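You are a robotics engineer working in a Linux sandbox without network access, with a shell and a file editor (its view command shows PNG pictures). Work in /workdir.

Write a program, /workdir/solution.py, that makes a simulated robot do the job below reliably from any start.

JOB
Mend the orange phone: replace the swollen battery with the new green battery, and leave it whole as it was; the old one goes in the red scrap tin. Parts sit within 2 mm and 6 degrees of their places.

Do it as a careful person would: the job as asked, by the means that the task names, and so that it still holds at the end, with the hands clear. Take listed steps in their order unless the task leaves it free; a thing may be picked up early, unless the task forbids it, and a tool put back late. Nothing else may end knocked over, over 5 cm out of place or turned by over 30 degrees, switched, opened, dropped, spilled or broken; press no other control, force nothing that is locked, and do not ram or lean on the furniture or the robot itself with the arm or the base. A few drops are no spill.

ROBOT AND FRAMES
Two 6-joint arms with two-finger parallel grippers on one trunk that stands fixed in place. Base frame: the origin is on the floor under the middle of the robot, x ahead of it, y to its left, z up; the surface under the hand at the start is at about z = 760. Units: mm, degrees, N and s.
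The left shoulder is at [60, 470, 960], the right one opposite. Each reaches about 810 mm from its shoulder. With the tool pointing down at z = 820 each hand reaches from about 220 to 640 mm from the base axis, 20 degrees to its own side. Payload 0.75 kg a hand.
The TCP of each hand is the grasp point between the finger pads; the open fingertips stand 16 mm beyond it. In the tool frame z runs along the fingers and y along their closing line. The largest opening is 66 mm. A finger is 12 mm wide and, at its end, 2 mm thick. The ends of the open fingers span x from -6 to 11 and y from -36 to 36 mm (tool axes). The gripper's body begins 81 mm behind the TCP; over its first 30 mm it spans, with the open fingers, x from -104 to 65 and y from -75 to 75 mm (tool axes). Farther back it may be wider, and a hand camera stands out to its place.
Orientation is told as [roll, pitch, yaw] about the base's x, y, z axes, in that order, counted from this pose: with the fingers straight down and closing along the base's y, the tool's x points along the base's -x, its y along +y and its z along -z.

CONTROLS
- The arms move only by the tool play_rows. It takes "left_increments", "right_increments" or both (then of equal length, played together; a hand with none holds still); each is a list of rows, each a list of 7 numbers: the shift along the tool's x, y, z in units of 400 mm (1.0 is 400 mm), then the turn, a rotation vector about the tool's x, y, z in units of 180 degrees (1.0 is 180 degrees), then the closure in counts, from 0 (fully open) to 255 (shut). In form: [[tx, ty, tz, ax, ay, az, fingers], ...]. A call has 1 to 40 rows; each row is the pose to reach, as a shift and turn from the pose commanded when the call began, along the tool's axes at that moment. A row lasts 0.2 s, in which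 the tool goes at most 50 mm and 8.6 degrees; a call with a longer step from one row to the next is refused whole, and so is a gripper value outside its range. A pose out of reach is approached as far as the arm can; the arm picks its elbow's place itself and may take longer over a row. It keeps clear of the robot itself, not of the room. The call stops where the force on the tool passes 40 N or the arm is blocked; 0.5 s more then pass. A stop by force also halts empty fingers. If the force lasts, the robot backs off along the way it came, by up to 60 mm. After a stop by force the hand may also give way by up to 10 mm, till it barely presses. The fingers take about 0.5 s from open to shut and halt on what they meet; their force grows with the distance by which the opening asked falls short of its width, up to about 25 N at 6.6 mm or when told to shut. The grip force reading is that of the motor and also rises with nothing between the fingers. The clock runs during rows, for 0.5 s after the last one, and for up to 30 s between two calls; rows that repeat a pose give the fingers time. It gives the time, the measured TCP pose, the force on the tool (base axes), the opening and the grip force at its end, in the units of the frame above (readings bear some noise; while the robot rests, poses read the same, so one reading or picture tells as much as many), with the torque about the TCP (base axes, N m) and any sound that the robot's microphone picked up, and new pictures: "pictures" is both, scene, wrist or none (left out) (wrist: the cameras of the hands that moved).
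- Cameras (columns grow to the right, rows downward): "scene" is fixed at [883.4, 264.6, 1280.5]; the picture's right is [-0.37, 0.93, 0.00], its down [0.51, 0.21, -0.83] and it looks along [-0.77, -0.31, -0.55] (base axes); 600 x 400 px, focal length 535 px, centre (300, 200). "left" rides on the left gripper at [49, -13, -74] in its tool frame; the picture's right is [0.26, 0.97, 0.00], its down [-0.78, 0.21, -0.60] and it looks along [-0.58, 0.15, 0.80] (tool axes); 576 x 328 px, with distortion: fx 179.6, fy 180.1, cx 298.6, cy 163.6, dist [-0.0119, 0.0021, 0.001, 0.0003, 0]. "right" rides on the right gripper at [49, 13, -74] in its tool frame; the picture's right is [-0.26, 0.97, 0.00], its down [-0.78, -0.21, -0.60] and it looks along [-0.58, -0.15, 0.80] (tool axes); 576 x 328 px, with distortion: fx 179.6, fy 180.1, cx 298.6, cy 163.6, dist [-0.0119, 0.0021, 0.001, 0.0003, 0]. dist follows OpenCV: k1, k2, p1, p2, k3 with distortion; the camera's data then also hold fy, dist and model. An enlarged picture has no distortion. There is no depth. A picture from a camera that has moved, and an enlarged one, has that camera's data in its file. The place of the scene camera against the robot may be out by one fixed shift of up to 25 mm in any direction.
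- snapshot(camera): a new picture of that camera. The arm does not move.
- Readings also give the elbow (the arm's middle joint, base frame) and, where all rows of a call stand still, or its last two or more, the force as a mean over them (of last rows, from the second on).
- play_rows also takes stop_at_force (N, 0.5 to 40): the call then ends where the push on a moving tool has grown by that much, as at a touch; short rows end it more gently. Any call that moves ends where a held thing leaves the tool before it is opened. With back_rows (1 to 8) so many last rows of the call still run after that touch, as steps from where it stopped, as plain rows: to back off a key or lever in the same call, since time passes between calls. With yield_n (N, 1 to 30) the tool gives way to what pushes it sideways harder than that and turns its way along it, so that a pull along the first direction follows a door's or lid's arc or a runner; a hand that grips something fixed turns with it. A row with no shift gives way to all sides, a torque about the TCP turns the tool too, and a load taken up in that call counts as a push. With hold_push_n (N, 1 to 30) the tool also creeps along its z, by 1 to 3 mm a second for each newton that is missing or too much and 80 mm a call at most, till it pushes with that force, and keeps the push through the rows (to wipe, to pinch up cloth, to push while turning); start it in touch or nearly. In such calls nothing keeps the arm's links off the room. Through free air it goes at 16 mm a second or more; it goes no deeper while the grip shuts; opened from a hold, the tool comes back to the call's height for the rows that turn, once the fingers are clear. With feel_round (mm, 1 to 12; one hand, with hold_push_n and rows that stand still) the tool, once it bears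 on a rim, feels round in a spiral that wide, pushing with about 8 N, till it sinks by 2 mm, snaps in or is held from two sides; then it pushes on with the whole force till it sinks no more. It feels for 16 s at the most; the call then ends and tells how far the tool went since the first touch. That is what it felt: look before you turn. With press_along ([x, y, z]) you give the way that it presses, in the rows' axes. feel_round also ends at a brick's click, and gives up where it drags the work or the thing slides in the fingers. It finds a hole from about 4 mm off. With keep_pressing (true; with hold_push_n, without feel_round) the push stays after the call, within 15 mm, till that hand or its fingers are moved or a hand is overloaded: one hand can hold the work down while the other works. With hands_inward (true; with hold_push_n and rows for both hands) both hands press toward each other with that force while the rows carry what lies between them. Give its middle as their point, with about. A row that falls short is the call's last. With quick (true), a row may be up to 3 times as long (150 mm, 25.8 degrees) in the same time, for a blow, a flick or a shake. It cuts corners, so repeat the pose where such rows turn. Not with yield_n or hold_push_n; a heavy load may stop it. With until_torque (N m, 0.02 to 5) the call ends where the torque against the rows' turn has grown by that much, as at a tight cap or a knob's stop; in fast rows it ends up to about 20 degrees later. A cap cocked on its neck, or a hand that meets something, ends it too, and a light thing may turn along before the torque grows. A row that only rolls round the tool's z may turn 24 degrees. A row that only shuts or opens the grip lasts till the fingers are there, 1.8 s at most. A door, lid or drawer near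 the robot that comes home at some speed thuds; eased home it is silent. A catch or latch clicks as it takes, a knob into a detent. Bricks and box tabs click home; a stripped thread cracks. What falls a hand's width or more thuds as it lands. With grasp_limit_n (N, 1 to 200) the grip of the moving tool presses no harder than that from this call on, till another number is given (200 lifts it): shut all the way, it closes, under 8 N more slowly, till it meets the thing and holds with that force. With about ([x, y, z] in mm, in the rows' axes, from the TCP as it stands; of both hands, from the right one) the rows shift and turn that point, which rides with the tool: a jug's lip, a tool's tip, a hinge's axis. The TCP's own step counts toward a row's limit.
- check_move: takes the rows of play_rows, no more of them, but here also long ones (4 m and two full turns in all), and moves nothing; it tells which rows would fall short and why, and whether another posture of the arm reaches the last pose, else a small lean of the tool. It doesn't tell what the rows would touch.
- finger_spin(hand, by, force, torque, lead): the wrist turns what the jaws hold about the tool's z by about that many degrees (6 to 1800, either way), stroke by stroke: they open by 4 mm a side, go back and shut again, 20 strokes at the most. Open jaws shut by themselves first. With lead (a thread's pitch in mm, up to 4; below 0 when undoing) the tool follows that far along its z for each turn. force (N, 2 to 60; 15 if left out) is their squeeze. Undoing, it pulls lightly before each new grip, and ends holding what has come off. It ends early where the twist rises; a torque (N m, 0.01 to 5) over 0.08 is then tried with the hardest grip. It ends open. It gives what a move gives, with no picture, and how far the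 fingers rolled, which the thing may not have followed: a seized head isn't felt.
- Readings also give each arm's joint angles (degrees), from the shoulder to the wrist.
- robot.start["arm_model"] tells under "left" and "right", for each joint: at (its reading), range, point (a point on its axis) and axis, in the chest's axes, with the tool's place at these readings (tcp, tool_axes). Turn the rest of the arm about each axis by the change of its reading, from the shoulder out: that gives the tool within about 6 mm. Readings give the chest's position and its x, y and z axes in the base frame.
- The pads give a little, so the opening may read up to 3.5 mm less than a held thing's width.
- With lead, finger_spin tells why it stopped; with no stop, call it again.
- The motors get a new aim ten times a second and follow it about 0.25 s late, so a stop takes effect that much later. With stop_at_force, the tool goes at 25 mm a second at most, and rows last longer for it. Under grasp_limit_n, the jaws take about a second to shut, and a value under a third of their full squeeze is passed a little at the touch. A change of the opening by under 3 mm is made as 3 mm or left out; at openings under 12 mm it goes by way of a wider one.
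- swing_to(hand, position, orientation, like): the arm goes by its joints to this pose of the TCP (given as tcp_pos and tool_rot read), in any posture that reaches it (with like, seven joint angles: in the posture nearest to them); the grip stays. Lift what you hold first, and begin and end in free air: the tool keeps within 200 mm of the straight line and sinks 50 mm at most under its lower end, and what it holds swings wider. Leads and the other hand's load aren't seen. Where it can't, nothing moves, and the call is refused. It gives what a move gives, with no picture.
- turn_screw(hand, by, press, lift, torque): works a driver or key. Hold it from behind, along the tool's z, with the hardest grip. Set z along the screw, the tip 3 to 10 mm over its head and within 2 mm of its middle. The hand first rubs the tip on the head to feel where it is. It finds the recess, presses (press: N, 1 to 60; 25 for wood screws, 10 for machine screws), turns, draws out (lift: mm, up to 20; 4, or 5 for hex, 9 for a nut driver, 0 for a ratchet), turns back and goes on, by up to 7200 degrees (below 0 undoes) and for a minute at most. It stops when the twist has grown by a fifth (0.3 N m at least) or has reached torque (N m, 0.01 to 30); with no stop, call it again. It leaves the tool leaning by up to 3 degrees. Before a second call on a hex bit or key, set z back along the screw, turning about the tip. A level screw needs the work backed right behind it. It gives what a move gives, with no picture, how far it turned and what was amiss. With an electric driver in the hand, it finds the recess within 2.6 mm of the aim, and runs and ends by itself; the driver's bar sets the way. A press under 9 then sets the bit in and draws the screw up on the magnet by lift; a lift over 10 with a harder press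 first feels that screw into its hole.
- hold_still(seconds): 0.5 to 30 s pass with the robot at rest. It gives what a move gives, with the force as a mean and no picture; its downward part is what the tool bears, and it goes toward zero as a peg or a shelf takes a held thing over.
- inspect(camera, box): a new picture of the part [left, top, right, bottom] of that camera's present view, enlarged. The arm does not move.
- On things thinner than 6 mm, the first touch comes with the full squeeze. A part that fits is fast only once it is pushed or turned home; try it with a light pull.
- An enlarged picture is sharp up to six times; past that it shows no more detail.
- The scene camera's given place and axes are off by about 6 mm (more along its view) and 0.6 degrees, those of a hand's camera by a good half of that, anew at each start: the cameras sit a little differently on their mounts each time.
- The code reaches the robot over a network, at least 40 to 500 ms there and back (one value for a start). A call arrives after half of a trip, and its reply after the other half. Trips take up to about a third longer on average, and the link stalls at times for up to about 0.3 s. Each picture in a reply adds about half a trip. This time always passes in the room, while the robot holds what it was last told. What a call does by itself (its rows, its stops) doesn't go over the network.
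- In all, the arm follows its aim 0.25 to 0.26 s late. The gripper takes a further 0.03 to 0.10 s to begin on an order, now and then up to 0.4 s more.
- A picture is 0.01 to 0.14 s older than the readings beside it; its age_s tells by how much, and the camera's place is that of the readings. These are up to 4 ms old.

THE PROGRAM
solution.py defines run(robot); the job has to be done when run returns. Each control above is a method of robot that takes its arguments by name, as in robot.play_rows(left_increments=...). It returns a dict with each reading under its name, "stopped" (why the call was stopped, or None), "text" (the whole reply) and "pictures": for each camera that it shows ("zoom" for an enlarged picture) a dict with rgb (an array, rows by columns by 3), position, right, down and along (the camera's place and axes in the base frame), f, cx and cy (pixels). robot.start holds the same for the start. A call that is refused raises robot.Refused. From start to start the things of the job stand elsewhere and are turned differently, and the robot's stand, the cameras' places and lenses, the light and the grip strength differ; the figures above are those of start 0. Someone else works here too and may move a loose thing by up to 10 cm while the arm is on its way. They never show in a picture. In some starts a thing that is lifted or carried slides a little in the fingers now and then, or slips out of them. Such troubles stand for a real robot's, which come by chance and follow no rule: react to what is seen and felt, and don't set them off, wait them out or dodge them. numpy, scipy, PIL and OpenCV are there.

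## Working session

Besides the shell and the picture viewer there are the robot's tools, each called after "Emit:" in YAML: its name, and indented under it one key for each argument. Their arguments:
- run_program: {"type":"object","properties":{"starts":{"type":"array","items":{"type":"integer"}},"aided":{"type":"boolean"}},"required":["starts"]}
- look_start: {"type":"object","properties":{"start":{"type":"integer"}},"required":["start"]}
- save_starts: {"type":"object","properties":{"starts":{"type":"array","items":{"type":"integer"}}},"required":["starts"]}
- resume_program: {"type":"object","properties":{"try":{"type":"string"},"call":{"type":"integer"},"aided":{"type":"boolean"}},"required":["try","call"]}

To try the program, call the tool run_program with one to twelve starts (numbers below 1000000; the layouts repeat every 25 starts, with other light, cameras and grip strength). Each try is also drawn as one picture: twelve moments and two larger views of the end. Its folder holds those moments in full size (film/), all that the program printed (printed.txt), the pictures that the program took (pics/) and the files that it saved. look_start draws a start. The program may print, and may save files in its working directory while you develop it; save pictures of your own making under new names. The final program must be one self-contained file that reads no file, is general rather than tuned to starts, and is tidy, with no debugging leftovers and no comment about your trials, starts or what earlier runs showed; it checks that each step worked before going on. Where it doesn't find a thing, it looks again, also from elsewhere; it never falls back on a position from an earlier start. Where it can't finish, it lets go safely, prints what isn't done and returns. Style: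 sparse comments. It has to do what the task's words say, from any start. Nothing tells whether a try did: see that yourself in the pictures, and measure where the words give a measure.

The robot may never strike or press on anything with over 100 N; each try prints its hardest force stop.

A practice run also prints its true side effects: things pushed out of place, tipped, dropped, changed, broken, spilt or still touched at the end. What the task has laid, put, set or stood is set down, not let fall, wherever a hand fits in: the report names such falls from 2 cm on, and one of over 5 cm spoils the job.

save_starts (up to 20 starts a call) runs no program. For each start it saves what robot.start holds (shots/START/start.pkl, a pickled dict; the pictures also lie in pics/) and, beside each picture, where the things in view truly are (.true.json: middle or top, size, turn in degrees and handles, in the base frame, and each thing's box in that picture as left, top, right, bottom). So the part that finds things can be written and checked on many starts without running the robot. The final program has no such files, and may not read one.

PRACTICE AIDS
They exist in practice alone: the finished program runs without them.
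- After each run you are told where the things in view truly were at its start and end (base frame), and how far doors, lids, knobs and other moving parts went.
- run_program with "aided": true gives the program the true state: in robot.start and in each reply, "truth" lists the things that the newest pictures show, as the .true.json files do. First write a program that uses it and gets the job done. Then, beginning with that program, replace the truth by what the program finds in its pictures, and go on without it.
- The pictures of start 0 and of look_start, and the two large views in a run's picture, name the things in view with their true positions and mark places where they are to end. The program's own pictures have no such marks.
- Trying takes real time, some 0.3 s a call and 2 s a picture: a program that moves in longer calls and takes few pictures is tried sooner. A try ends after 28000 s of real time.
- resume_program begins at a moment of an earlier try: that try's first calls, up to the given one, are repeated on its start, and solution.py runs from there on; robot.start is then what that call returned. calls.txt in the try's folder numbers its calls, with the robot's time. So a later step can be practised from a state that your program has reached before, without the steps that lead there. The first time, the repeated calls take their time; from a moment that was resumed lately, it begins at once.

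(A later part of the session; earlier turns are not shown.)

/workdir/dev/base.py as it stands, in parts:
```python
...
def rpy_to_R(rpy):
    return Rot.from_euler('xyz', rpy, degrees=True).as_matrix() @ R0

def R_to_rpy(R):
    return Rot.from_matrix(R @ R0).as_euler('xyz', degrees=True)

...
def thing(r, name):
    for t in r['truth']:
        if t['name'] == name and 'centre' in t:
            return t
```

```bash
cd /workdir; cat > dev/vis.py <<'EOF'
def pose(R=np.eye(3), p=(0, 0, 0)):
    T = np.eye(4)
    T[:3, :3], T[:3, 3] = R, p
    return T

def inv(T):
    return pose(T[:3, :3].T, -T[:3, :3].T @ T[:3, 3])

def apply(T, P):
    return np.asarray(P, float) @ T[:3, :3].T + T[:3, 3]

def turn(axis, deg):
    return Rot.from_euler(axis, deg, degrees=True).as_matrix()

def cam_pose(pic):
    U, _, V = np.linalg.svd(np.array([pic['right'], pic['down'], pic['along']], float).T)
    return pose(U @ V, pic['position'])

def pixels(pic, Pc):
    x, y = Pc[..., 0] / Pc[..., 2], Pc[..., 1] / Pc[..., 2]
    if 'dist' in pic:
        k1, k2, p1, p2, k3 = pic['dist']
        r = x * x + y * y
        k = 1 + r * (k1 + r * (k2 + r * k3))
        x, y = x * k + 2 * p1 * x * y + p2 * (r + 2 * x * x), y * k + p1 * (r + 2 * y * y) + 2 * p2 * x * y
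    return np.stack([pic['cx'] - 0.5 + pic['f'] * x, pic['cy'] - 0.5 + pic.get('fy', pic['f']) * y], -1)

def sample(img, uv):
    uv = uv.astype(np.float32)
    return cv2.remap(img, uv[..., 0], uv[..., 1], cv2.INTER_LINEAR, borderMode=cv2.BORDER_REPLICATE)

def outline(u0, u1, half, r0, r1, step=1.5):
    """Points and outward normals round a rectangle, with corner radii r0 at u0 and r1 at u1."""
    P, N = [], []
    for u, r, s in ((u0, r0, -1), (u1, r1, 1)):
        for v in np.arange(-half + r + step / 2, half - r, step):
            P.append((u, v)); N.append((s, 0))
        for t in (-1, 1):
            for a in np.arange(step / 2, r * np.pi / 2, step) / max(r, 1e-6):
                n = np.array([s * np.cos(a), t * np.sin(a)])
                P.append(np.array([u - s * r, t * (half - r)]) + r * n); N.append(n)
    for t in (-1, 1):
        for u in np.arange(u0 + r0 + step / 2, u1 - r1, step):
            P.append((u, t * half)); N.append((0, t))
    return np.array(P, float), np.array(N, float)

def prism(P, N, z0, z1, eye):
    """Silhouette of an upright prism as seen from the eye above it."""
    near = ((eye[:2] - P) * N).sum(1) > 0
    return np.c_[P, np.where(near, z0, z1)], np.c_[N, np.zeros(len(N))]

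def fit_edges(pic, T, model, feature, radii, prior=None, dbg=None):
    img = pic['rgb'].astype(np.float32)
    F = cv2.GaussianBlur(feature(img), (0, 0), 0.8)
    H, W = F.shape
    T = T.copy()
    for rad in radii:
        P, N = model(inv(T)[:3, 3])
        tang = np.cross(N, [0, 0, 1.0])
        uv = pixels(pic, apply(T, P))
        t = pixels(pic, apply(T, P + 0.05 * tang)) - uv
        n = np.c_[t[:, 1], -t[:, 0]] / np.linalg.norm(t, axis=1)[:, None]
        n *= np.sign(((pixels(pic, apply(T, P + 0.05 * N)) - uv) * n).sum(1))[:, None]
        s = np.arange(-rad - 1, rad + 1.01, 0.5)
        prof = sample(F, uv[:, None] + s[None, :, None] * n[:, None])
        g = prof[:, :-4] - prof[:, 4:]
        k = np.clip(g.argmax(1), 1, g.shape[1] - 2)
        i = np.arange(len(k))
        a, b, c = g[i, k - 1], g[i, k], g[i, k + 1]
        off = s[k + 2] + 0.25 * (a - c) / np.minimum(a - 2 * b + c, -1e-9)
        ok = (b >= a) & (b >= c) & (uv[:, 0] > 3) & (uv[:, 0] < W - 4) & (uv[:, 1] > 3) & (uv[:, 1] < H - 4) & (b > 0.25 * np.percentile(b, 75))
        target = ((uv + off[:, None] * n) * n).sum(1)
        for it in range(5):
            res = target - (pixels(pic, apply(T, P)) * n).sum(1)
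            J = np.stack([(pixels(pic, apply(T @ delta(e * 0.01), P)) * n).sum(1) - target + res for e in np.eye(6)], 1) / 0.01
            sc = max(0.4, rad / (2 + 2 * it))
            w = ok / (1 + (res / sc) ** 2) ** 2
            T = T @ delta(np.linalg.solve(J.T @ (J * w[:, None]) + 1e-3 * np.eye(6), J.T @ (w * res)))
    if dbg is not None:
        dbg.update(uv=uv, ok=ok, res=res, n=n, P=P)
    return T, np.mean(ok & (np.abs(res) < 1)), np.sqrt(np.sum(w * res ** 2) / w.sum())

def delta(x):
    return pose(Rot.from_rotvec(x[3:], degrees=True).as_matrix(), x[:3])

def orangeness(img):
    return (img[..., 0] - img[..., 1]) / (img.sum(2) + 60)

def phone_model(eye, r=9.0):
    P, N = outline(-56, 56, 24, r, r)
    keep = ~((P[:, 0] > -42) & (P[:, 0] < -14))
    return prism(P[keep], N[keep], 9, 14, eye)

def rectify(pic, T, z, u=(-70, 70), v=(-40, 40), s=8):
    U, V = np.meshgrid(np.arange(u[0], u[1], 1 / s), -np.arange(-v[1], -v[0], 1 / s))
    return sample(pic['rgb'], pixels(pic, apply(T, np.stack([U, V, np.full_like(U, z)], -1))))
EOF
cat > dev/load.py <<'EOF'
import sys,glob,json,os,pickle
sys.path.insert(0,'/workdir/dev')
def loadpic(run,name):
    import cv2,numpy as np
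    d=sorted(glob.glob('/workdir/runs/'+run+'*'))[-1] if not run.startswith('/') else run
    p=json.load(open(f'{d}/pics/{name}.json')); p['rgb']=cv2.imread(f'{d}/pics/{name}.png')[...,::-1].copy()
    return p
def grid(im,u,v,s=8,step=10):
    import cv2,numpy as np
    im=np.ascontiguousarray(im[...,::-1])
    for a in range(int(np.ceil(u[0]/step))*step,int(u[1]),step):
        x=int((a-u[0])*s); cv2.line(im,(x,0),(x,8),(255,255,0),1); cv2.putText(im,str(a),(x-8,20),0,0.4,(255,255,0),1)
        for b in range(int(np.ceil(v[0]/step))*step,int(v[1]),step):
            cv2.circle(im,(x,int((v[1]-b)*s)),1,(255,255,0),-1)
    for b in range(int(np.ceil(v[0]/step))*step,int(v[1]),step):
        cv2.putText(im,str(b),(0,int((v[1]-b)*s)+4),0,0.4,(255,255,0),1)
    return im
EOF
cat > dev/t1.py <<'EOF'
exec(open('/workdir/dev/load.py').read()); exec(open('/workdir/dev/base.py').read()); exec(open('/workdir/dev/vis.py').read())
W=pose(turn('z',-19),[422,54,760]); ims=[]
for run,name in (('004','001_zoom'),('004','004_zoom'),('005','011_zoom'),('005','004_left')):
    pic=loadpic(run,name); T0=inv(cam_pose(pic))@W
    F=orangeness(pic['rgb'].astype(np.float32)); m=((F>0.12)&(pic['rgb'][...,1]>0.36*pic['rgb'][...,0])).astype(np.uint8)
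    n,lab,st,cen=cv2.connectedComponentsWithStats(m); k=1+st[1:,4].argmax()
    P,_=phone_model(inv(T0)[:3,3]); uv=pixels(pic,apply(T0,P)); M=cv2.moments(cv2.convexHull(uv.astype(np.float32)))
    d=cen[k]-[M['m10']/M['m00'],M['m01']/M['m00']]; T0[:2,3]+=d/pic['f']*T0[2,3]
    for r in (7,8,9,10):
        T,q,e=fit_edges(pic,T0,lambda eye:phone_model(eye,r),orangeness,(30,15,8,4,3,2))
        Wm=cam_pose(pic)@T
        print(name,r,round(q,2),round(e,3),np.round(Wm[:3,3],1),np.round(Rot.from_matrix(Wm[:3,:3]).as_euler('xyz',degrees=True),2))
        if r==9: ims.append(grid(rectify(pic,T,14,v=(-32,32)),(-70,70),(-32,32)))
cv2.imwrite('pics/m.png',np.vstack(ims[:3]))
EOF
python3 dev/t1.py
```

```text
001_zoom 7 0.77 0.134 [432.   32.9 768.9] [ 1.100e-01  1.000e-02 -1.841e+01]
001_zoom 8 0.8 0.125 [431.9  32.8 768.7] [  0.14   0.04 -18.42]
001_zoom 9 0.8 0.138 [431.9  32.8 768.7] [  0.08   0.05 -18.41]
001_zoom 10 0.78 0.147 [432.   32.9 768.9] [  0.02   0.02 -18.4 ]
004_zoom 7 0.79 0.149 [423.1  64.1 767.5] [  0.77   1.62 -18.68]
004_zoom 8 0.84 0.157 [423.2  64.2 767.5] [  1.51   1.59 -18.63]
004_zoom 9 0.9 0.166 [423.4  64.4 767.1] [  2.05   1.23 -18.59]
004_zoom 10 0.88 0.165 [423.3  64.3 767.2] [  1.58   1.18 -18.63]
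011_zoom 7 0.45 0.153 [439.8   0.8 735.8] [-10.27  -2.47 -22.9 ]
011_zoom 8 0.18 0.175 [456.3  77.9 772.6] [ 10.62  -3.05 -21.36]
011_zoom 9 0.15 0.215 [458.5  93.7 779.5] [ 13.51  -2.98 -20.94]
011_zoom 10 0.12 0.174 [466.5 125.1 794.6] [ 20.22  -3.56 -18.39]
004_left 7 0.96 0.16 [423.7  56.6 758.5] [  1.9   -0.46 -23.34]
004_left 8 0.98 0.138 [423.7  56.6 758.5] [  2.02  -0.42 -23.34]
004_left 9 0.97 0.128 [423.5  56.6 758.7] [  1.91  -0.43 -23.38]
004_left 10 0.96 0.152 [423.5  56.5 758.8] [  1.74  -0.29 -23.33]
```

View /workdir/pics/m.png

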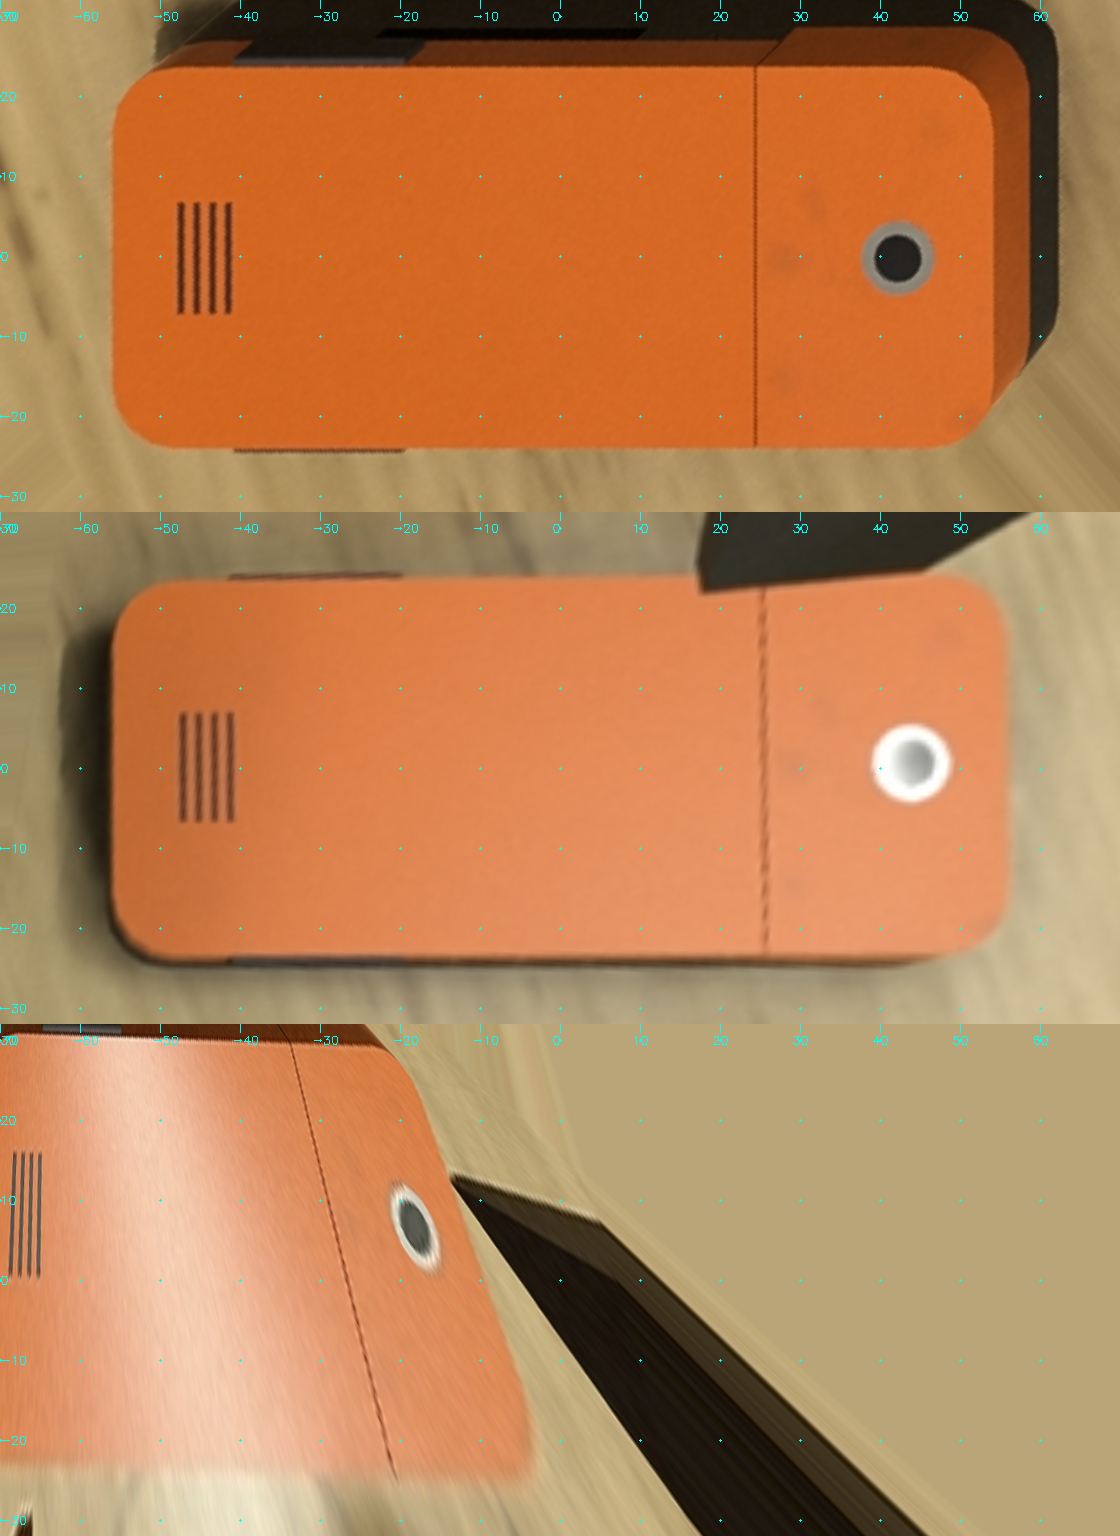

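```bash
cd /workdir; cat > dev/t1.py <<'EOF'
exec(open('/workdir/dev/load.py').read()); exec(open('/workdir/dev/base.py').read()); exec(open('/workdir/dev/vis.py').read())
from scipy.optimize import least_squares
out=[o for o in pickle.load(open('runs/006_start0/fing.pkl','rb')) if o[0]=='right'][:4]
Rc=np.mean([o[4].T@cam_pose(o[5])[:3,:3] for o in out],0); U,_,V=np.linalg.svd(Rc); Rc=U@V
# unknown: camera place in tip frame (3), finger half width, thickness, slopes
def segs(x,op,s):
    hw,th,ax,ay,bx,by,sk=x[3:10]
    y=op/2
    near=np.array([hw,s*y,sk]);far=np.array([-hw,s*y,-sk]);no=np.array([hw,s*(y+th),sk])
    return [(near,far),(far,far+np.array([ax,s*ay,-1])*14),(no,no+np.array([bx,s*by,-1])*14),(near,no)]
pts=[]
for side,g,op,p,R,z in out:
    gray=cv2.GaussianBlur(z['rgb'].astype(np.float32).mean(2),(0,0),0.7)
    up=cv2.resize(gray,None,fx=4,fy=4,interpolation=cv2.INTER_CUBIC)
    cs,_=cv2.findContours((up<105).astype(np.uint8),cv2.RETR_EXTERNAL,cv2.CHAIN_APPROX_NONE)
    pts.append(np.vstack([(c[:,0]+0.5)/4-0.5 for c in cs if cv2.contourArea(c)>16*3000]))
from scipy.spatial import cKDTree
def res(x,show=False):
    r=[]
    for (side,g,op,p,R,z),pt in zip(out,pts):
        tr=cKDTree(pt); T=inv(pose(Rc,x[:3]))
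        for s in (-1,1):
            for k,(a,b) in enumerate(segs(x,op,s)):
                if k==3 and 0: continue
                t=np.linspace(0.1,0.9,12)[:,None] if k<3 else np.array([[0.5]])
                uv=pixels(z,apply(T,a+(b-a)*t)); d=np.diff(pixels(z,apply(T,np.array([a,b]))),axis=0)[0]; n=np.array([d[1],-d[0]])/np.linalg.norm(d)
                _,i=tr.query(uv); e=(pt[i]-uv)@n; r.append(e)
                if show: print(op,s,k,np.round(e[[0,len(e)//2,-1]],2))
    return np.concatenate(r+[[x[6]*100]])
x=np.array([48.7-6,13.15-5.05,-75.75-11.4,5.1,1.7,-0.2,0,0.2,0.4,0.0])
for i in range(6):
    r=least_squares(res,x,loss='soft_l1',f_scale=0.5,diff_step=None,x_scale=1); x=r.x
print(np.round(x,3),np.std(r.fun)); res(x,True)
EOF
python3 dev/t1.py
```

```text
[ 42.859   7.97  -87.245   5.031   1.654  -0.388   0.11    0.119   0.651
  -0.103] 0.930385631105686
66.0 -1 0 [-0.26 -0.41 -0.39]
66.0 -1 1 [0.25 0.32 0.33]
66.0 -1 2 [ 1.    0.29 -0.2 ]
66.0 -1 3 [0.87 0.87 0.87]
66.0 1 0 [-1.05 -0.73 -0.77]
66.0 1 1 [0.47 0.55 0.91]
66.0 1 2 [ 1.99  2.93 -1.27]
66.0 1 3 [2.24 2.24 2.24]
49.0 -1 0 [-0.26 -0.3  -0.17]
49.0 -1 1 [0.17 0.13 0.2 ]
49.0 -1 2 [0.69 0.25 0.04]
49.0 -1 3 [0.56 0.56 0.56]
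49.0 1 0 [-0.32 -0.43 -0.63]
49.0 1 1 [0.31 0.48 0.54]
49.0 1 2 [1.06 1.72 2.09]
49.0 1 3 [1.66 1.66 1.66]
33.0 -1 0 [-0.11 -0.16  0.04]
33.0 -1 1 [0.05 0.2  0.27]
33.0 -1 2 [0.65 0.31 0.05]
33.0 -1 3 [0.44 0.44 0.44]
33.0 1 0 [-0.19 -0.34 -0.31]
33.0 1 1 [0.12 0.05 0.11]
33.0 1 2 [0.74 0.66 0.86]
33.0 1 3 [1.4 1.4 1.4]
16.0 -1 0 [-0.3  -0.23 -0.09]
16.0 -1 1 [-0.07  0.27  0.29]
16.0 -1 2 [0.48 0.55 0.63]
16.0 -1 3 [0.37 0.37 0.37]
16.0 1 0 [-0.22 -0.14 -0.4 ]
16.0 1 1 [-0.3  -0.15 -0.16]
16.0 1 2 [-0.14 -0.44 -1.  ]
16.0 1 3 [0.95 0.95 0.95]
```

```bash
cd /workdir; python3 -c "
import cv2,numpy as np
a=cv2.imread('runs/006_start0/pics/017_zoom.png'); b=cv2.imread('runs/005_start0/pics/005_zoom.png')
def c(im,x,y,g=2.0): 
    q=cv2.resize(im[max(y,0):y+130,x:x+130],None,fx=4,fy=4,interpolation=cv2.INTER_CUBIC); return (255*(q/255.)**(1/g)).astype(np.uint8)
cv2.imwrite('pics/m.png',np.hstack([c(a,50,150),c(a,446,50),c(cv2.imread('runs/006_start0/pics/005_zoom.png'),30,60)]))"
```

```text
(no output)
```

View /workdir/pics/m.png

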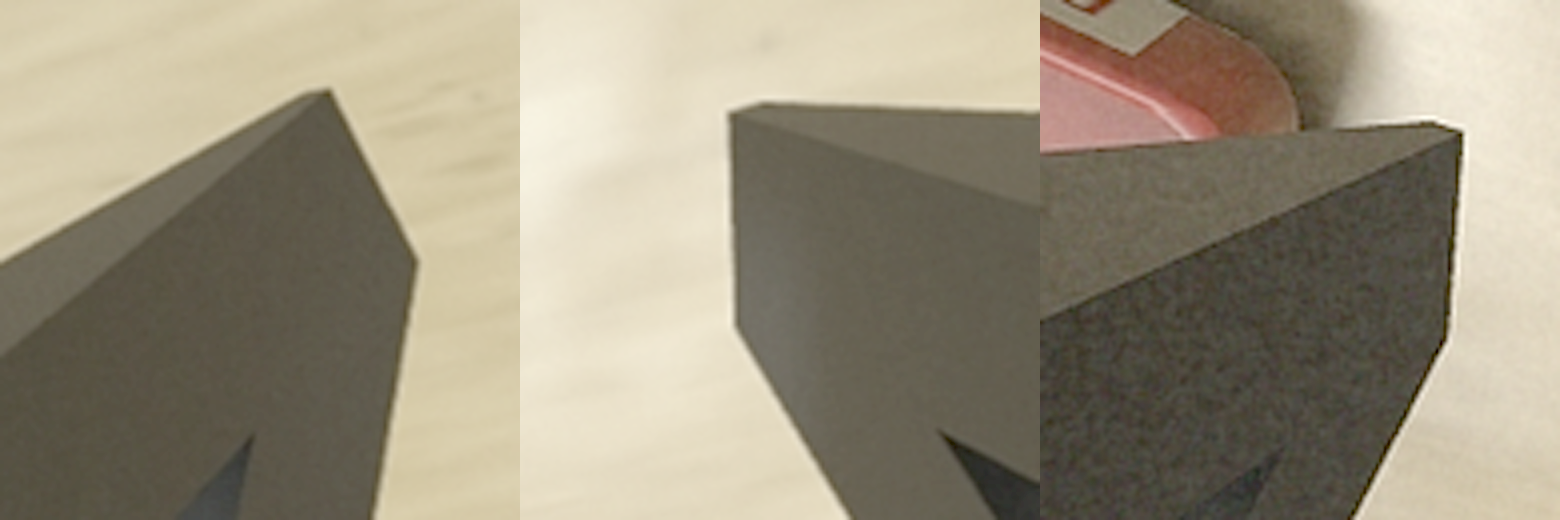

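```bash
cd /workdir; python3 - <<'EOF'
s=open('dev/vis.py').read()
s=s.replace('''    return np.c_[P, np.where(near, z0, z1)], np.c_[N, np.zeros(len(N))]
''','''    N = np.c_[N, np.zeros(len(N))]
    return np.c_[P, np.where(near, z0, z1)], N, np.cross(N, [0, 0, 1.0])
''')
s=s.replace('''        P, N = model(inv(T)[:3, 3])
        tang = np.cross(N, [0, 0, 1.0])
''','''        P, N, tang = model(inv(T)[:3, 3])
''')
s=s.replace('''            T = T @ delta(np.linalg.solve(J.T @ (J * w[:, None]) + 1e-3 * np.eye(6), J.T @ (w * res)))
''','''            A, y = J.T @ (J * w[:, None]) + 1e-3 * np.eye(6), J.T @ (w * res)
            if prior is not None:
                k2 = np.diag((2 * sc / np.asarray(prior[1], float)) ** 2)
                A, y = A + k2, y + k2 @ undelta(inv(T) @ prior[0])
            T = T @ delta(np.linalg.solve(A, y))
''')
s=s.replace("dbg.update(uv=uv, ok=ok, res=res, n=n, P=P)","dbg.update(uv=uv, ok=ok, res=res, n=n, P=P, target=target, w=w)")
s+='''
def undelta(T):
    return np.r_[T[:3, 3], Rot.from_matrix(T[:3, :3]).as_rotvec(degrees=True)]

FG = [5.03, 1.65, -0.388, 0.11, 0.119, 0.65, 0.0]

def finger_model(opening, g=None):
    hw, th, ax, ay, bx, by, bz = FG if g is None else g
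    P, N, D = [], [], []
    for s in (-1, 1):
        y = s * opening / 2
        for a, d, n, k in (((hw, y, 0), (-2 * hw, 0, 0), (0, 0, 1), 16),
                           ((-hw, y, 0), np.array([ax, s * ay, -1]) * 12, (-1, 0, 0.3), 16),
                           ((hw, y + s * th, bz), np.array([bx, s * by, -1]) * 12, (0, s, 0.65), 16)):
            P.append(np.array(a) + np.linspace(0.12, 0.88, k)[:, None] * np.array(d))
            N.append(np.tile(n, (k, 1))); D.append(np.tile(d, (k, 1)))
    return np.vstack(P), np.vstack(N).astype(float), np.vstack(D) / 12.0

def darkness(img):
    return -img.mean(2)

def best_shift(pic, T, model, F, shifts, gap):
    """The shift (object axes) that puts the strongest step of F on the model's edges."""
    P, N, D = model(inv(T)[:3, 3])
    uv = pixels(pic, apply(T, P))
    t = pixels(pic, apply(T, P + 0.05 * D)) - uv
    n = np.c_[t[:, 1], -t[:, 0]] / np.linalg.norm(t, axis=1)[:, None]
    n *= np.sign(((pixels(pic, apply(T, P + 0.05 * N)) - uv) * n).sum(1))[:, None]
    uv = pixels(pic, apply(T, P[None] + shifts[:, None]))
    F = cv2.GaussianBlur(F, (0, 0), gap / 2)
    score = (sample(F, uv - gap * n) - sample(F, uv + gap * n)).mean(1)
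    return T @ pose(p=shifts[score.argmax()]), score.max()

def lattice(*axes):
    return np.stack(np.meshgrid(*axes), -1).reshape(-1, len(axes)).astype(float)
'''
open('dev/vis.py','w').write(s)
EOF
cat > dev/t1.py <<'EOF'
exec(open('/workdir/dev/load.py').read()); exec(open('/workdir/dev/base.py').read()); exec(open('/workdir/dev/vis.py').read())
from scipy.optimize import least_squares
out=[o for o in pickle.load(open('runs/006_start0/fing.pkl','rb')) if o[0]=='right'][:4]
side,g,op,p,R,z=out[0]
T0=inv(cam_pose(z))@pose(R,p)@pose(p=[4.5,0,16])
T,_=best_shift(z,T0,lambda e:finger_model(66),darkness(z['rgb'].astype(np.float32)),lattice(np.arange(-12,13,1.5),np.arange(-12,13,1.5),np.arange(-12,13,1.5)),5)
print(undelta(inv(T0)@T))
G=np.array(FG)
for it in range(4):
    D=[]
    for side,g,op,p,R,z in out:
        d={}; T1,q,e=fit_edges(z,T,lambda e:finger_model(op,G),darkness,(8,4,3),prior=(T,[5,5,5,.01,.01,.01]),dbg=d); D.append(d); print(op,round(q,2),round(e,2),np.round(undelta(inv(T0)@T1),2))
    def res(x):
        return np.concatenate([(d['target']-(pixels(o[5],apply(T@delta(x[:6]),finger_model(o[2],x[6:])[0]))*d['n']).sum(1))*d['ok'] for o,d in zip(out,D)]+[x[3:6]*3])
    r=least_squares(res,np.r_[np.zeros(6),G],loss='soft_l1',f_scale=0.3); T=T@delta(r.x[:6]); G=r.x[6:]
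    print(np.round(undelta(inv(T0)@T),2),np.round(G,3),np.std(r.fun))
print(np.round(r.fun[:384].reshape(4,6,16).mean(2),2))
EOF
python3 dev/t1.py | tail -12
```

```text
16.0 0.48 0.13 [ 8.    5.16 -3.74  0.53  0.07 -0.27]
[-5.136e+01  5.540e+00 -4.170e+00  5.400e-01  2.000e-02 -3.600e-01] [-47.774  25.994  -0.322   0.084   0.217   0.394 -61.496] 0.11415916387871865
66.0 0.33 0.11 [-5.135e+01  5.540e+00 -4.170e+00  5.400e-01  2.000e-02 -3.600e-01]
49.0 0.33 0.08 [-5.135e+01  5.540e+00 -4.170e+00  5.400e-01  2.000e-02 -3.600e-01]
33.0 0.33 0.11 [-5.138e+01  5.530e+00 -4.170e+00  5.400e-01  2.000e-02 -3.600e-01]
16.0 0.33 0.1 [-5.141e+01  5.530e+00 -4.180e+00  5.400e-01  2.000e-02 -3.600e-01]
[-3.7796e+02  7.6500e+00 -5.2000e+00  4.4000e-01  2.0000e-02 -3.7000e-01] [-3.74259e+02  2.59940e+01 -3.52000e-01  9.60000e-02  2.17000e-01
  3.94000e-01 -6.14960e+01] 0.06405099276364612
[[ 0.    0.01  0.    0.    0.01  0.  ]
 [ 0.   -0.01  0.    0.   -0.02  0.  ]
 [ 0.    0.01  0.    0.   -0.01  0.  ]
 [ 0.   -0.02  0.    0.    0.02  0.  ]]
```

```bash
cd /workdir; sed -i 's/+\[x\[3:6\]\*3\])/+[x[3:6]*3,[(x[7]-1.7)*30,x[12]*100]])/' dev/t1.py; sed -i 's/^G=np.array(FG)/np.set_printoptions(suppress=True); G=np.array(FG)/' dev/t1.py; python3 dev/t1.py | tail -9
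```

```text
66.0 1.0 0.13 [ 1.44  5.23 -4.21  0.51  0.06 -0.35]
49.0 1.0 0.1 [ 1.42  5.22 -4.17  0.51  0.06 -0.35]
33.0 1.0 0.13 [ 1.38  5.22 -4.09  0.51  0.06 -0.36]
16.0 1.0 0.15 [ 1.25  5.19 -3.78  0.51  0.06 -0.36]
[ 1.42  5.23 -4.19  0.51  0.08 -0.35] [ 4.996  1.7   -0.309  0.079  0.203  0.432  0.   ] 0.19363842324752908
[[-0.03 -0.03  0.1  -0.28  0.1   0.09]
 [ 0.04 -0.11 -0.02 -0.05  0.08  0.08]
 [ 0.14 -0.08 -0.17  0.14  0.06  0.1 ]
 [ 0.22 -0.03 -0.31  0.31  0.09  0.05]]
```

```bash
cd /workdir; sed -i 's/^FG = .*/FG = [5.0, 1.7, -0.309, 0.079, 0.203, 0.432, 0.0]/' dev/vis.py
cat > dev/hand.py <<'EOF'
np.set_printoptions(suppress=True, precision=2, linewidth=200)
TIP = pose(p=[4.5, 0, 16])

class Hand:
    def __init__(s, robot, side, r):
        s.robot, s.side = robot, side
        s.read(r)
        s.cmd = s.T.copy()
        s.g = 0
        pic = robot.start['pictures'].get(side)
        if pic is not None:
            s.view = {k: v for k, v in pic.items() if k != 'rgb'}
            s.mount = inv(s.T) @ cam_pose(pic)

    def read(s, r):
        s.r = r
        s.T = pose(rpy_to_R(r[s.side + '_tool_rot']), r[s.side + '_tcp_pos']) @ TIP
        s.f = np.array(r.get(s.side + '_mean force', r[s.side + '_ft_force']), float)
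        s.open = r[s.side + '_opening']

    def rows(s, goals, g, v=40, w=7.5, hold=0):
        rows, a = [], s.cmd
        start = inv(s.cmd @ inv(TIP))
        for b in goals:
            d = undelta(inv(a) @ b)
            n = max(1, int(np.ceil(max(np.linalg.norm(d[:3]) / v, np.linalg.norm(d[3:]) / w))))
            for k in range(1, n + 1):
                x = undelta(start @ a @ delta(d * k / n) @ inv(TIP))
                rows.append([float(q) for q in np.r_[x[:3] / 400, x[3:] / 180, g]])
            a = b
        return rows + [rows[-1]] * hold

    def send(s, goal=None, g=None, v=40, w=7.5, hold=0, log=True, **kw):
        goals = [s.cmd] if goal is None else goal if isinstance(goal, list) else [goal]
        s.g = s.g if g is None else g
        r = s.robot.play_rows(**{s.side + '_increments': s.rows(goals, s.g, v, w, hold)}, **kw)
        s.read(r)
        s.cmd = goals[-1].copy()
        if log:
            extra = [l for l in r['text'].split('\n') if not any(l.startswith(k) for k in ('time_s', 'left_', 'right_', 'chest', 'left joints', 'right joints'))]
            print(f"t{r['time_s']} {s.side} g{s.g} at", s.T[:3, 3], 'lag', base_err(s.T, s.cmd), 'F', s.f, 'open', s.open, r[s.side + '_finger_force'], r['stopped'] or '', extra or '')
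        return r

    def zoom(s, P, margin=12, least=96):
        """An enlarged picture round these points (tip axes)."""
        uv = pixels(s.view, apply(inv(s.mount), P))
        lo, hi = uv.min(0) - margin, uv.max(0) + margin
        w = min(max(hi[0] - lo[0], (hi[1] - lo[1]) * 576 / 328, least), 576)
        size = np.array([w, w * 328 / 576])
        lo = np.clip((lo + hi - size) / 2, 0, np.array([576, 328]) - size)
        r = s.robot.inspect(camera=s.side, box=[int(x) for x in np.r_[lo, lo + size]])
        return r['pictures']['zoom']

    def calibrate(s):
        model = lambda eye: finger_model(s.open)
        pic = s.zoom(model(0)[0], margin=22)
        T0 = inv(s.mount)
        ax = np.arange(-12, 12.1, 1.5)
        T, _ = best_shift(pic, T0, model, darkness(pic['rgb'].astype(np.float32)), lattice(ax, ax, ax), 5)
        T, q, e = fit_edges(pic, T, model, darkness, (8, 4, 3, 2), prior=(T, [50, 50, 50, 1, 1, 1]))
        print(s.side, 'calib', undelta(s.mount @ T), round(q, 2), round(e, 2))
        s.mount = inv(T)

    def track(s, W, model, feature, radii=(12, 6, 3, 2), pic=None):
        """Refine a pose W (as this arm reads the world) from a new picture."""
        T0 = inv(s.T @ s.mount) @ W
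        if pic is None:
            pic = s.zoom(apply(inv(s.T) @ W, model(inv(T0)[:3, 3])[0]))
        s.pic = pic
        if radii[0] > 12:
            ax = np.arange(-20, 20.1, 2)
            T0, _ = best_shift(pic, T0, model, feature(pic['rgb'].astype(np.float32)), lattice(ax, ax, [-8, 0, 8]), 6)
        T, q, e = fit_edges(pic, T0, model, feature, radii, prior=(T0, [50, 50, 50, 20, 20, 20]))
        W = s.T @ s.mount @ T
        print('   seen: tip in object', rel(inv(W) @ s.T), 'q', round(q, 2), round(e, 2))
        return W

def base_err(A, B):
    return np.r_[A[:3, 3] - B[:3, 3], Rot.from_matrix(A[:3, :3] @ B[:3, :3].T).as_rotvec(degrees=True)]

def rel(T):
    return np.r_[T[:3, 3], R_to_rpy(T[:3, :3])]

def tip(p, rpy=(0, 0, 0)):
    return pose(rpy_to_R(rpy), p)

def true_pose(r, name):
    t = thing(r, name)
    return pose(turn('z', t['yaw'] + 90), t['centre'][:2] + [t['foot_top_z'][0]])
EOF
cat > dev/e1.py <<'EOF'
def run(robot):
    st = robot.start
    L = Hand(robot, 'left', st); R = Hand(robot, 'right', st)
    W = true_pose(st, 'orange phone')
    R.send(tip([380, -330, 900]))
    L.send(W @ tip([-30, 0, 90]), hold=2)
    L.calibrate()
    W = L.track(W, phone_model, orangeness, (20, 12, 6, 3, 2))
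    L.send(W @ tip([-30, 0, 30]), hold=2)
    W = L.track(W, phone_model, orangeness)
    L.send(hold=10); W = L.track(W, phone_model, orangeness)
    L.send(hold=20); W = L.track(W, phone_model, orangeness)
    for ax in range(3):
        print('axis', ax)
        for sg, n in ((1, 6), (-1, 8)):
            for k in range(n):
                L.send(pose(p=np.eye(3)[ax] * sg) @ L.cmd, hold=1)
                if k % 2: W = L.track(W, phone_model, orangeness)
EOF
cat dev/base.py dev/vis.py dev/hand.py dev/e1.py > solution.py
```

```text
(no output)
```

Emit:
run_program:
  starts: [0]
  aided: true

```text
start 0: the program ran to its end; ended at 78 s after 73 calls; force stops 0; side effects: none; picture: runs/007_start0/film.png
truly, at the start (base frame, mm): orange phone middle [422.0, 54.0, 767.0], turned -109.0 degrees; new green battery middle [419.0, -75.0, 779.0], turned -59.0 degrees; orange battery door middle [408.0, 59.0, 772.0], turned -109.0 degrees; red scrap tin top [437.0, 191.0, 764.0], turned -97.0 degrees; battery rest middle [419.0, -75.0, 768.0], turned -59.0 degrees; red scrap tin middle [437.0, 191.0, 771.0], turned -97.0 degrees; star screwdriver middle [612.0, -102.0, 765.0], turned 1.0 degrees; flat screwdriver middle [612.0, -74.0, 765.0], turned 4.0 degrees; cross-head screwdriver middle [612.0, -130.0, 765.0], turned -2.0 degrees
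truly, at the end (base frame, mm): orange phone middle [422.0, 54.0, 767.0], turned -109.0 degrees; new green battery middle [419.0, -75.0, 779.0], turned -59.0 degrees; orange battery door middle [408.0, 59.0, 772.0], turned -109.0 degrees; red scrap tin top [437.0, 191.0, 764.0], turned -97.0 degrees; red scrap tin middle [437.0, 191.0, 771.0], turned -97.0 degrees; battery rest middle [419.0, -75.0, 768.0], turned -59.0 degrees; plastic pry tool middle [610.0, -35.0, 762.0], turned 2.0 degrees; flat screwdriver middle [612.0, -74.0, 765.0], turned 4.0 degrees; scrap circuit board middle [613.0, 155.0, 765.0], turned -87.0 degrees; star screwdriver middle [612.0, -102.0, 765.0], turned 1.0 degrees; scrap tray middle [610.0, 210.0, 775.0], turned -87.0 degrees; scrap circuit board middle [610.0, 211.0, 765.0], turned -87.0 degrees; cross-head screwdriver middle [612.0, -130.0, 765.0], turned -2.0 degrees; black test lead plug middle [595.0, -474.0, 797.0], turned -90.0 degrees; scrap circuit board middle [607.0, 267.0, 765.0], turned -87.0 degrees; cleaning brush middle [620.0, -195.0, 768.0], turned 0.0 degrees
 g0 at [392.79  66.3  785.71] lag [-0.75  1.05 -3.1   0.36  0.5  -0.07] F [-1.9  2.7 -0.4] open 66.0 0.1  
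t57.3 left g0 at [392.93  64.45 786.99] lag [-0.61  0.2  -1.82  0.19  0.35 -0.07] F [-1.6  1.9 -0.1] open 66.0 0.1  
   seen: tip in object [-31.42  -1.43  28.1    0.07   0.11   0.12] q 0.91 0.15
axis 2
t59.0 left g0 at [392.6   64.76 787.  ] lag [-0.94  0.51 -2.81  0.23  0.45 -0.07] F [-2.5  2.5 -0.6] open 66.0 0.0  
t60.2 left g0 at [392.16  65.41 787.02] lag [-1.38  1.16 -3.8   0.4   0.59 -0.07] F [-1.8  2.2  0.1] open 66.0 0.1  
   seen: tip in object [-32.38  -0.86  28.05   0.24   0.25   0.11] q 0.94 0.15
t61.8 left g0 at [391.94  65.62 787.43] lag [-1.6   1.37 -4.39  0.44  0.68 -0.07] F [-2.1  3.2 -1.3] open 66.0 0.1  
t63.0 left g0 at [392.05  65.45 787.63] lag [-1.49  1.19 -5.19  0.53  0.64 -0.07] F [-1.2  2.1 -0.5] open 66.0 0.0  
   seen: tip in object [-32.66  -0.68  28.67   0.31   0.45   0.13] q 0.9 0.15
t64.7 left g0 at [391.61  65.99 787.94] lag [-1.93  1.74 -5.87  0.7   0.79 -0.07] F [-1.2  1.6 -1.1] open 66.0 0.0  
t65.9 left g0 at [391.48  66.   788.65] lag [-2.06  1.75 -6.16  0.74  0.88 -0.07] F [-1.5  2.1 -0.8] open 66.0 0.1  
   seen: tip in object [-33.23  -0.34  29.63   0.53   0.68   0.11] q 0.93 0.15
t67.6 left g0 at [391.48  66.   788.65] lag [-2.06  1.75 -5.16  0.74  0.88 -0.07] F [-2.7  1.6 -0.5] open 66.0 0.1  
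t68.8 left g0 at [391.48  66.   788.65] lag [-2.06  1.75 -4.16  0.74  0.88 -0.07] F [-1.1  1.8 -0.8] open 66.0 0.0  
   seen: tip in object [-33.21  -0.31  29.73   0.43   0.72   0.12] q 0.93 0.15
t70.6 left g0 at [391.51  65.99 788.64] lag [-2.03  1.74 -3.17  0.7   0.79 -0.07] F [-1.5  2.1  0.5] open 66.0 0.1  
t71.8 left g0 at [391.92  65.46 788.64] lag [-1.62  1.2  -2.18  0.57  0.74 -0.07] F [-0.9  1.2  0.4] open 66.0 0.0  
   seen: tip in object [-32.61  -0.67  29.81   0.31   0.64   0.13] q 0.93 0.15
t73.5 left g0 at [392.66  64.91 788.72] lag [-0.88  0.66 -1.1   0.4   0.59 -0.07] F [-0.6  1.1  0.2] open 66.0 0.1  
t74.8 left g0 at [392.66  64.91 788.72] lag [-0.88  0.66 -0.1   0.4   0.59 -0.07] F [-1.4  2.4  1.2] open 66.0 0.1  
   seen: tip in object [-31.76  -1.18  29.69   0.24   0.36   0.11] q 0.93 0.15
t76.5 left g0 at [392.66  64.81 788.72] lag [-0.88  0.56  0.9   0.4   0.59 -0.07] F [-2.6  2.7  0.6] open 66.0 0.1  
t77.6 left g0 at [393.64  63.51 788.29] lag [ 0.1  -0.74  1.47  0.06  0.3  -0.07] F [-0.8  0.4  1.2] open 66.0 0.0  
   seen: tip in object [-30.55  -1.97  29.59   0.09  -0.04   0.09] q 0.95 0.15
```

```bash
cd /workdir; cut -c1-170 runs/007*/printed.txt | head -50
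```

```text
t2.3 right g0 at [ 379.96 -327.3   905.39] lag [-0.04  2.7   5.39  0.7  -0.2   0.  ] F [ 0.  -0.7  1.5] open 66.0 0.1  
t4.9 left g0 at [391.45  65.93 849.03] lag [-2.18  2.16 -0.97  0.32  0.31  0.3 ] F [-2.53  3.32  0.06] open 66.0 0.0  
left calib [-0.26  2.1   0.68 -0.4   0.    0.22] 0.85 0.12
   seen: tip in object [-33.01   0.18  90.28  -1.72   1.14   4.2 ] q 0.96 0.15
t7.8 left g0 at [396.23  63.56 793.54] lag [ 0.69 -2.69  4.73 -0.41 -0.04  0.23] F [ 0.52 -0.81  1.08] open 66.0 0.0  
   seen: tip in object [-27.94  -0.81  34.72  -0.36  -0.54   0.37] q 0.94 0.15
t11.3 left g0 at [396.23  63.56 793.44] lag [ 0.69 -2.69  4.63 -0.41 -0.04  0.23] F [ 0.6  -0.81  1.47] open 66.0 0.2  
   seen: tip in object [-27.93  -0.86  34.85  -0.26  -0.4    0.39] q 0.93 0.15
t16.8 left g0 at [396.23  63.56 793.44] lag [ 0.69 -2.69  4.63 -0.41 -0.04  0.23] F [ 0.73 -0.74  1.29] open 66.0 0.1  
   seen: tip in object [-27.96  -0.78  34.94  -0.45  -0.35   0.41] q 0.93 0.14
axis 0
t18.5 left g0 at [395.79  64.32 791.36] lag [-0.75 -1.94  2.55 -0.24  0.1   0.13] F [-0.8  1.4  1. ] open 66.0 0.0  
t19.7 left g0 at [395.48  64.66 790.17] lag [-2.06 -1.59  1.36 -0.11  0.16  0.03] F [-3.4  3.4  1. ] open 66.0 0.0  
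   seen: tip in object [-28.94  -0.32  31.54  -0.05  -0.26   0.23] q 0.94 0.16
t21.4 left g0 at [396.56  64.9  789.58] lag [-1.97 -1.36  0.76  0.02  0.21  0.03] F [-3.7  4.2 -0.1] open 66.0 0.0  
t22.6 left g0 at [397.65  65.17 789.58] lag [-1.88 -1.08  0.76 -0.07  0.25  0.03] F [-2.6  4.9  0.1] open 66.0 0.0  
   seen: tip in object [-27.28   0.78  30.45   0.02  -0.23   0.21] q 0.96 0.15
t24.3 left g0 at [397.75  65.07 789.58] lag [-2.78 -1.18  0.76 -0.07  0.25  0.03] F [-3.9  3.8  0.8] open 66.0 0.0  
t25.5 left g0 at [400.15  65.27 789.98] lag [-1.38 -0.98  1.16 -0.07  0.25  0.03] F [-2.7  3.5  0.6] open 66.0 0.1  
   seen: tip in object [-25.09   1.68  31.18   0.07  -0.28   0.22] q 0.96 0.16
t27.1 left g0 at [400.15  65.27 790.28] lag [-0.38 -0.98  1.46 -0.07  0.25  0.03] F [-0.6  0.7 -0.6] open 66.0 0.0  
t28.4 left g0 at [400.15  65.27 790.28] lag [ 0.62 -0.98  1.46 -0.07  0.25  0.03] F [1.  0.4 0.7] open 66.0 0.0  
   seen: tip in object [-25.09   1.74  31.53  -0.08  -0.21   0.21] q 0.95 0.14
t30.1 left g0 at [398.74  65.81 789.49] lag [ 0.2  -0.45  0.67  0.06  0.3   0.03] F [ 1.3 -2.9  0.2] open 66.0 0.2  
t31.2 left g0 at [398.24  65.21 789.29] lag [ 0.7  -1.05  0.47  0.06  0.3   0.03] F [ 2.  -1.4  0.1] open 66.0 0.1  
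   seen: tip in object [-26.68   1.04  30.55  -0.05  -0.01   0.2 ] q 0.95 0.16
t32.9 left g0 at [396.5   65.85 787.5 ] lag [-0.04 -0.4  -1.31  0.23  0.45  0.03] F [ 2.3 -3.2  0.2] open 66.0 0.2  
t34.1 left g0 at [395.6   65.05 786.8 ] lag [ 0.06 -1.2  -2.01  0.23  0.45  0.03] F [ 1.7 -1.9  0.9] open 66.0 0.1  
   seen: tip in object [-29.1    0.21  28.     0.2    0.11   0.17] q 0.95 0.15
t35.8 left g0 at [395.3   65.45 786.4 ] lag [ 0.76 -0.8  -2.41  0.23  0.45  0.03] F [ 1.9 -3.3 -0.7] open 66.0 0.0  
t37.0 left g0 at [393.66  65.71 785.12] lag [ 0.12 -0.54 -3.7   0.4   0.59 -0.07] F [ 2.5 -2.7 -0.6] open 66.0 0.1  
   seen: tip in object [-30.96   0.18  26.16   0.28   0.29   0.15] q 0.92 0.16
axis 1
t38.7 left g0 at [393.46  66.41 784.12] lag [-0.08 -0.84 -4.7   0.4   0.59 -0.07] F [ 2.  -3.5 -0.6] open 66.0 0.1  
t39.9 left g0 at [392.    67.67 782.64] lag [-1.54 -0.59 -6.17  0.61  0.83 -0.07] F [ 2.3 -4.1 -1.7] open 66.0 0.1  
   seen: tip in object [-33.21   1.58  23.73   0.24   0.61   0.14] q 0.9 0.16
t41.5 left g0 at [390.64  69.45 780.37] lag [-2.9   0.2  -8.44  0.91  1.03 -0.07] F [ 3.5 -4.  -1. ] open 66.0 0.1  
t42.7 left g0 at [389.63  70.99 778.28] lag [ -3.91   0.74 -10.53   1.04   1.08  -0.07] F [ 3.8 -4.6 -1.6] open 66.0 0.0  
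   seen: tip in object [-35.93   3.53  19.6    0.77   1.49   0.23] q 0.93 0.15
t44.4 left g0 at [390.7   72.29 777.99] lag [ -2.84   1.04 -10.83   1.08   1.17   0.03] F [ 3.5 -4.5 -2.8] open 66.0 0.0  
t45.6 left g0 at [390.62  73.28 778.68] lag [ -2.92   1.03 -10.13   1.04   1.08   0.03] F [ 4.3 -4.  -2.9] open 66.0 0.1  
   seen: tip in object [-35.75   6.13  20.     0.9    1.43   0.29] q 0.93 0.16
t47.2 left g0 at [390.71  73.05 778.68] lag [ -2.83   1.8  -10.14   0.95   1.12   0.03] F [ 3.2 -3.  -1.6] open 66.0 0.0  
t48.4 left g0 at [390.71  73.05 778.68] lag [ -2.83   2.8  -10.14   0.95   1.12   0.03] F [-0.9  0.2 -1.7] open 66.0 0.1  
   seen: tip in object [-35.77   6.06  19.95   0.63   1.25   0.26] q 0.92 0.14
t50.1 left g0 at [391.85  71.61 781.06] lag [-1.69  2.35 -7.75  0.78  0.97  0.03] F [-1.   2.  -1.2] open 66.0 0.1  
t51.3 left g0 at [392.69  69.76 782.84] lag [-0.85  1.51 -5.97  0.61  0.83  0.03] F [-1.   1.7 -1.1] open 66.0 0.0  
   seen: tip in object [-33.41   3.53  23.85   0.47   0.56   0.18] q 0.91 0.14
t53.0 left g0 at [392.59  69.66 782.84] lag [-0.95  2.41 -5.97  0.61  0.83  0.03] F [-1.1  2.2 -1.6] open 66.0 0.1  
t54.2 left g0 at [393.46  67.71 784.72] lag [-0.08  1.46 -4.1   0.4   0.59 -0.07] F [-1.8  3.7 -0.8] open 66.0 0.0  
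```

```bash
cd /workdir; cat > dev/arm.py <<'EOF'
class Chain:
    """Kinematics of one arm's six joints, in degrees, to the fingertips."""
    def __init__(s, start, side):
        m = start['arm_model'][side]
        use = [i for i, a in enumerate(m['axis']) if np.linalg.norm(a) > 0.5]
        s.use = use
        s.at = np.array(m['at'])[use]
        s.range = np.array(m['range'])[use]
        s.point = np.array(m['point'])[use] + start['chest position']
        s.axis = np.array(m['axis'])[use]
        s.axis /= np.linalg.norm(s.axis, axis=1)[:, None]
        U, _, V = np.linalg.svd(np.array(m['tool_axes']).T)
        s.tip = pose(U @ V, np.array(m['tcp']) + start['chest position']) @ TIP

    def fk(s, q, frames=False):
        T, axes, points = np.eye(4), [], []
        for a, p, Ri in zip(s.axis, s.point, Rot.from_rotvec(s.axis * (q - s.at)[:, None], degrees=True).as_matrix()):
            axes.append(T[:3, :3] @ a)
            points.append(T[:3, :3] @ p + T[:3, 3])
            T = T @ pose(Ri, p - Ri @ p)
        T = T @ s.tip
        if not frames:
            return T
        axes, points = np.array(axes), np.array(points)
        return T, np.vstack([np.cross(axes, T[:3, 3] - points).T * np.pi / 180, axes.T]), points

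    def ik(s, T, q):
        q = np.array(q, float)
        for _ in range(40):
            A, J, _ = s.fk(q, True)
            e = base_err(T, A)
            if np.abs(e).max() < 0.003:
                return q
            dq = np.linalg.solve(J.T @ J + 1e-4 * np.eye(6), J.T @ e)
            q += dq * min(1, 20 / np.abs(dq).max())
        return None
EOF
cat > dev/e1.py <<'EOF'
import pickle
def run(robot):
    st = robot.start
    L = Hand(robot, 'left', st); R = Hand(robot, 'right', st)
    C = Chain(st, 'left')
    W = true_pose(st, 'orange phone')
    R.send(tip([380, -330, 900]))
    L.send(W @ tip([-30, 0, 70]), hold=2)
    q0 = C.ik(L.cmd, C.at); log = []
    print(q0)
    seq = list(np.arange(0, 2.01, 0.2)) + list(np.arange(1.8, -2.01, -0.2)) + list(np.arange(-1.8, 0.01, 0.2)) + [2, -2, 2, 1, 0, -1, -2, 0]
    for a in seq:
        qc = q0 + a * np.array([0.6, 1, -1, 1, 1, 1])
        r = L.send(C.fk(qc), hold=1, log=False)
        q = C.ik(L.T, qc); J = C.fk(q, True)[1]
        tau = J[:3].T @ L.f * 180 / np.pi / 1000 + J[3:].T @ np.array(r['left_torque'])
        log.append((qc, q, tau, np.array(r['left_joint angles'])[C.use]))
    pickle.dump(log, open('log.pkl', 'wb'))
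EOF
cat dev/base.py dev/vis.py dev/hand.py dev/arm.py dev/e1.py > solution.py
cat > dev/t2.py <<'EOF'
import pickle,glob,sys,numpy as np,cv2
np.set_printoptions(suppress=True,precision=2,linewidth=200)
for run in sys.argv[1:]:
    log=pickle.load(open(glob.glob(f'/workdir/runs/{run}*/log.pkl')[0],'rb'))
    qc,q,tau,qr=[np.array([l[k] for l in log]) for k in range(4)]
    im=np.full((600,1200,3),255,np.uint8)
    for j in range(6):
        ox,oy=j%3*400+200,j//3*300+150
        cv2.line(im,(ox-150,oy+150),(ox+150,oy-150),(200,200,200));cv2.line(im,(ox-150,oy),(ox+150,oy),(200,200,200));cv2.line(im,(ox,oy-150),(ox,oy+150),(200,200,200))
        p=np.c_[ox+(qc[:,j]-qc[0,j])*60,oy-(q[:,j]-qc[0,j])*60].astype(np.int32)
        cv2.polylines(im,[p[:41]],False,(255,0,0))
        for k,x in enumerate(p): cv2.circle(im,tuple(map(int,x)),2,(0,0,255) if k>40 else (255,0,0),-1)
        e=qc[:,j]-q[:,j]; print(j,'lag',round(e.min(),2),round(e.max(),2),'kp Nm/deg, off',np.polyfit(e,tau[:,j],1),'read-ik',np.std(qr[:,j]-q[:,j]).round(3))
    cv2.imwrite('/workdir/pics/m.png',im)
EOF
```

```text
(no output)
```

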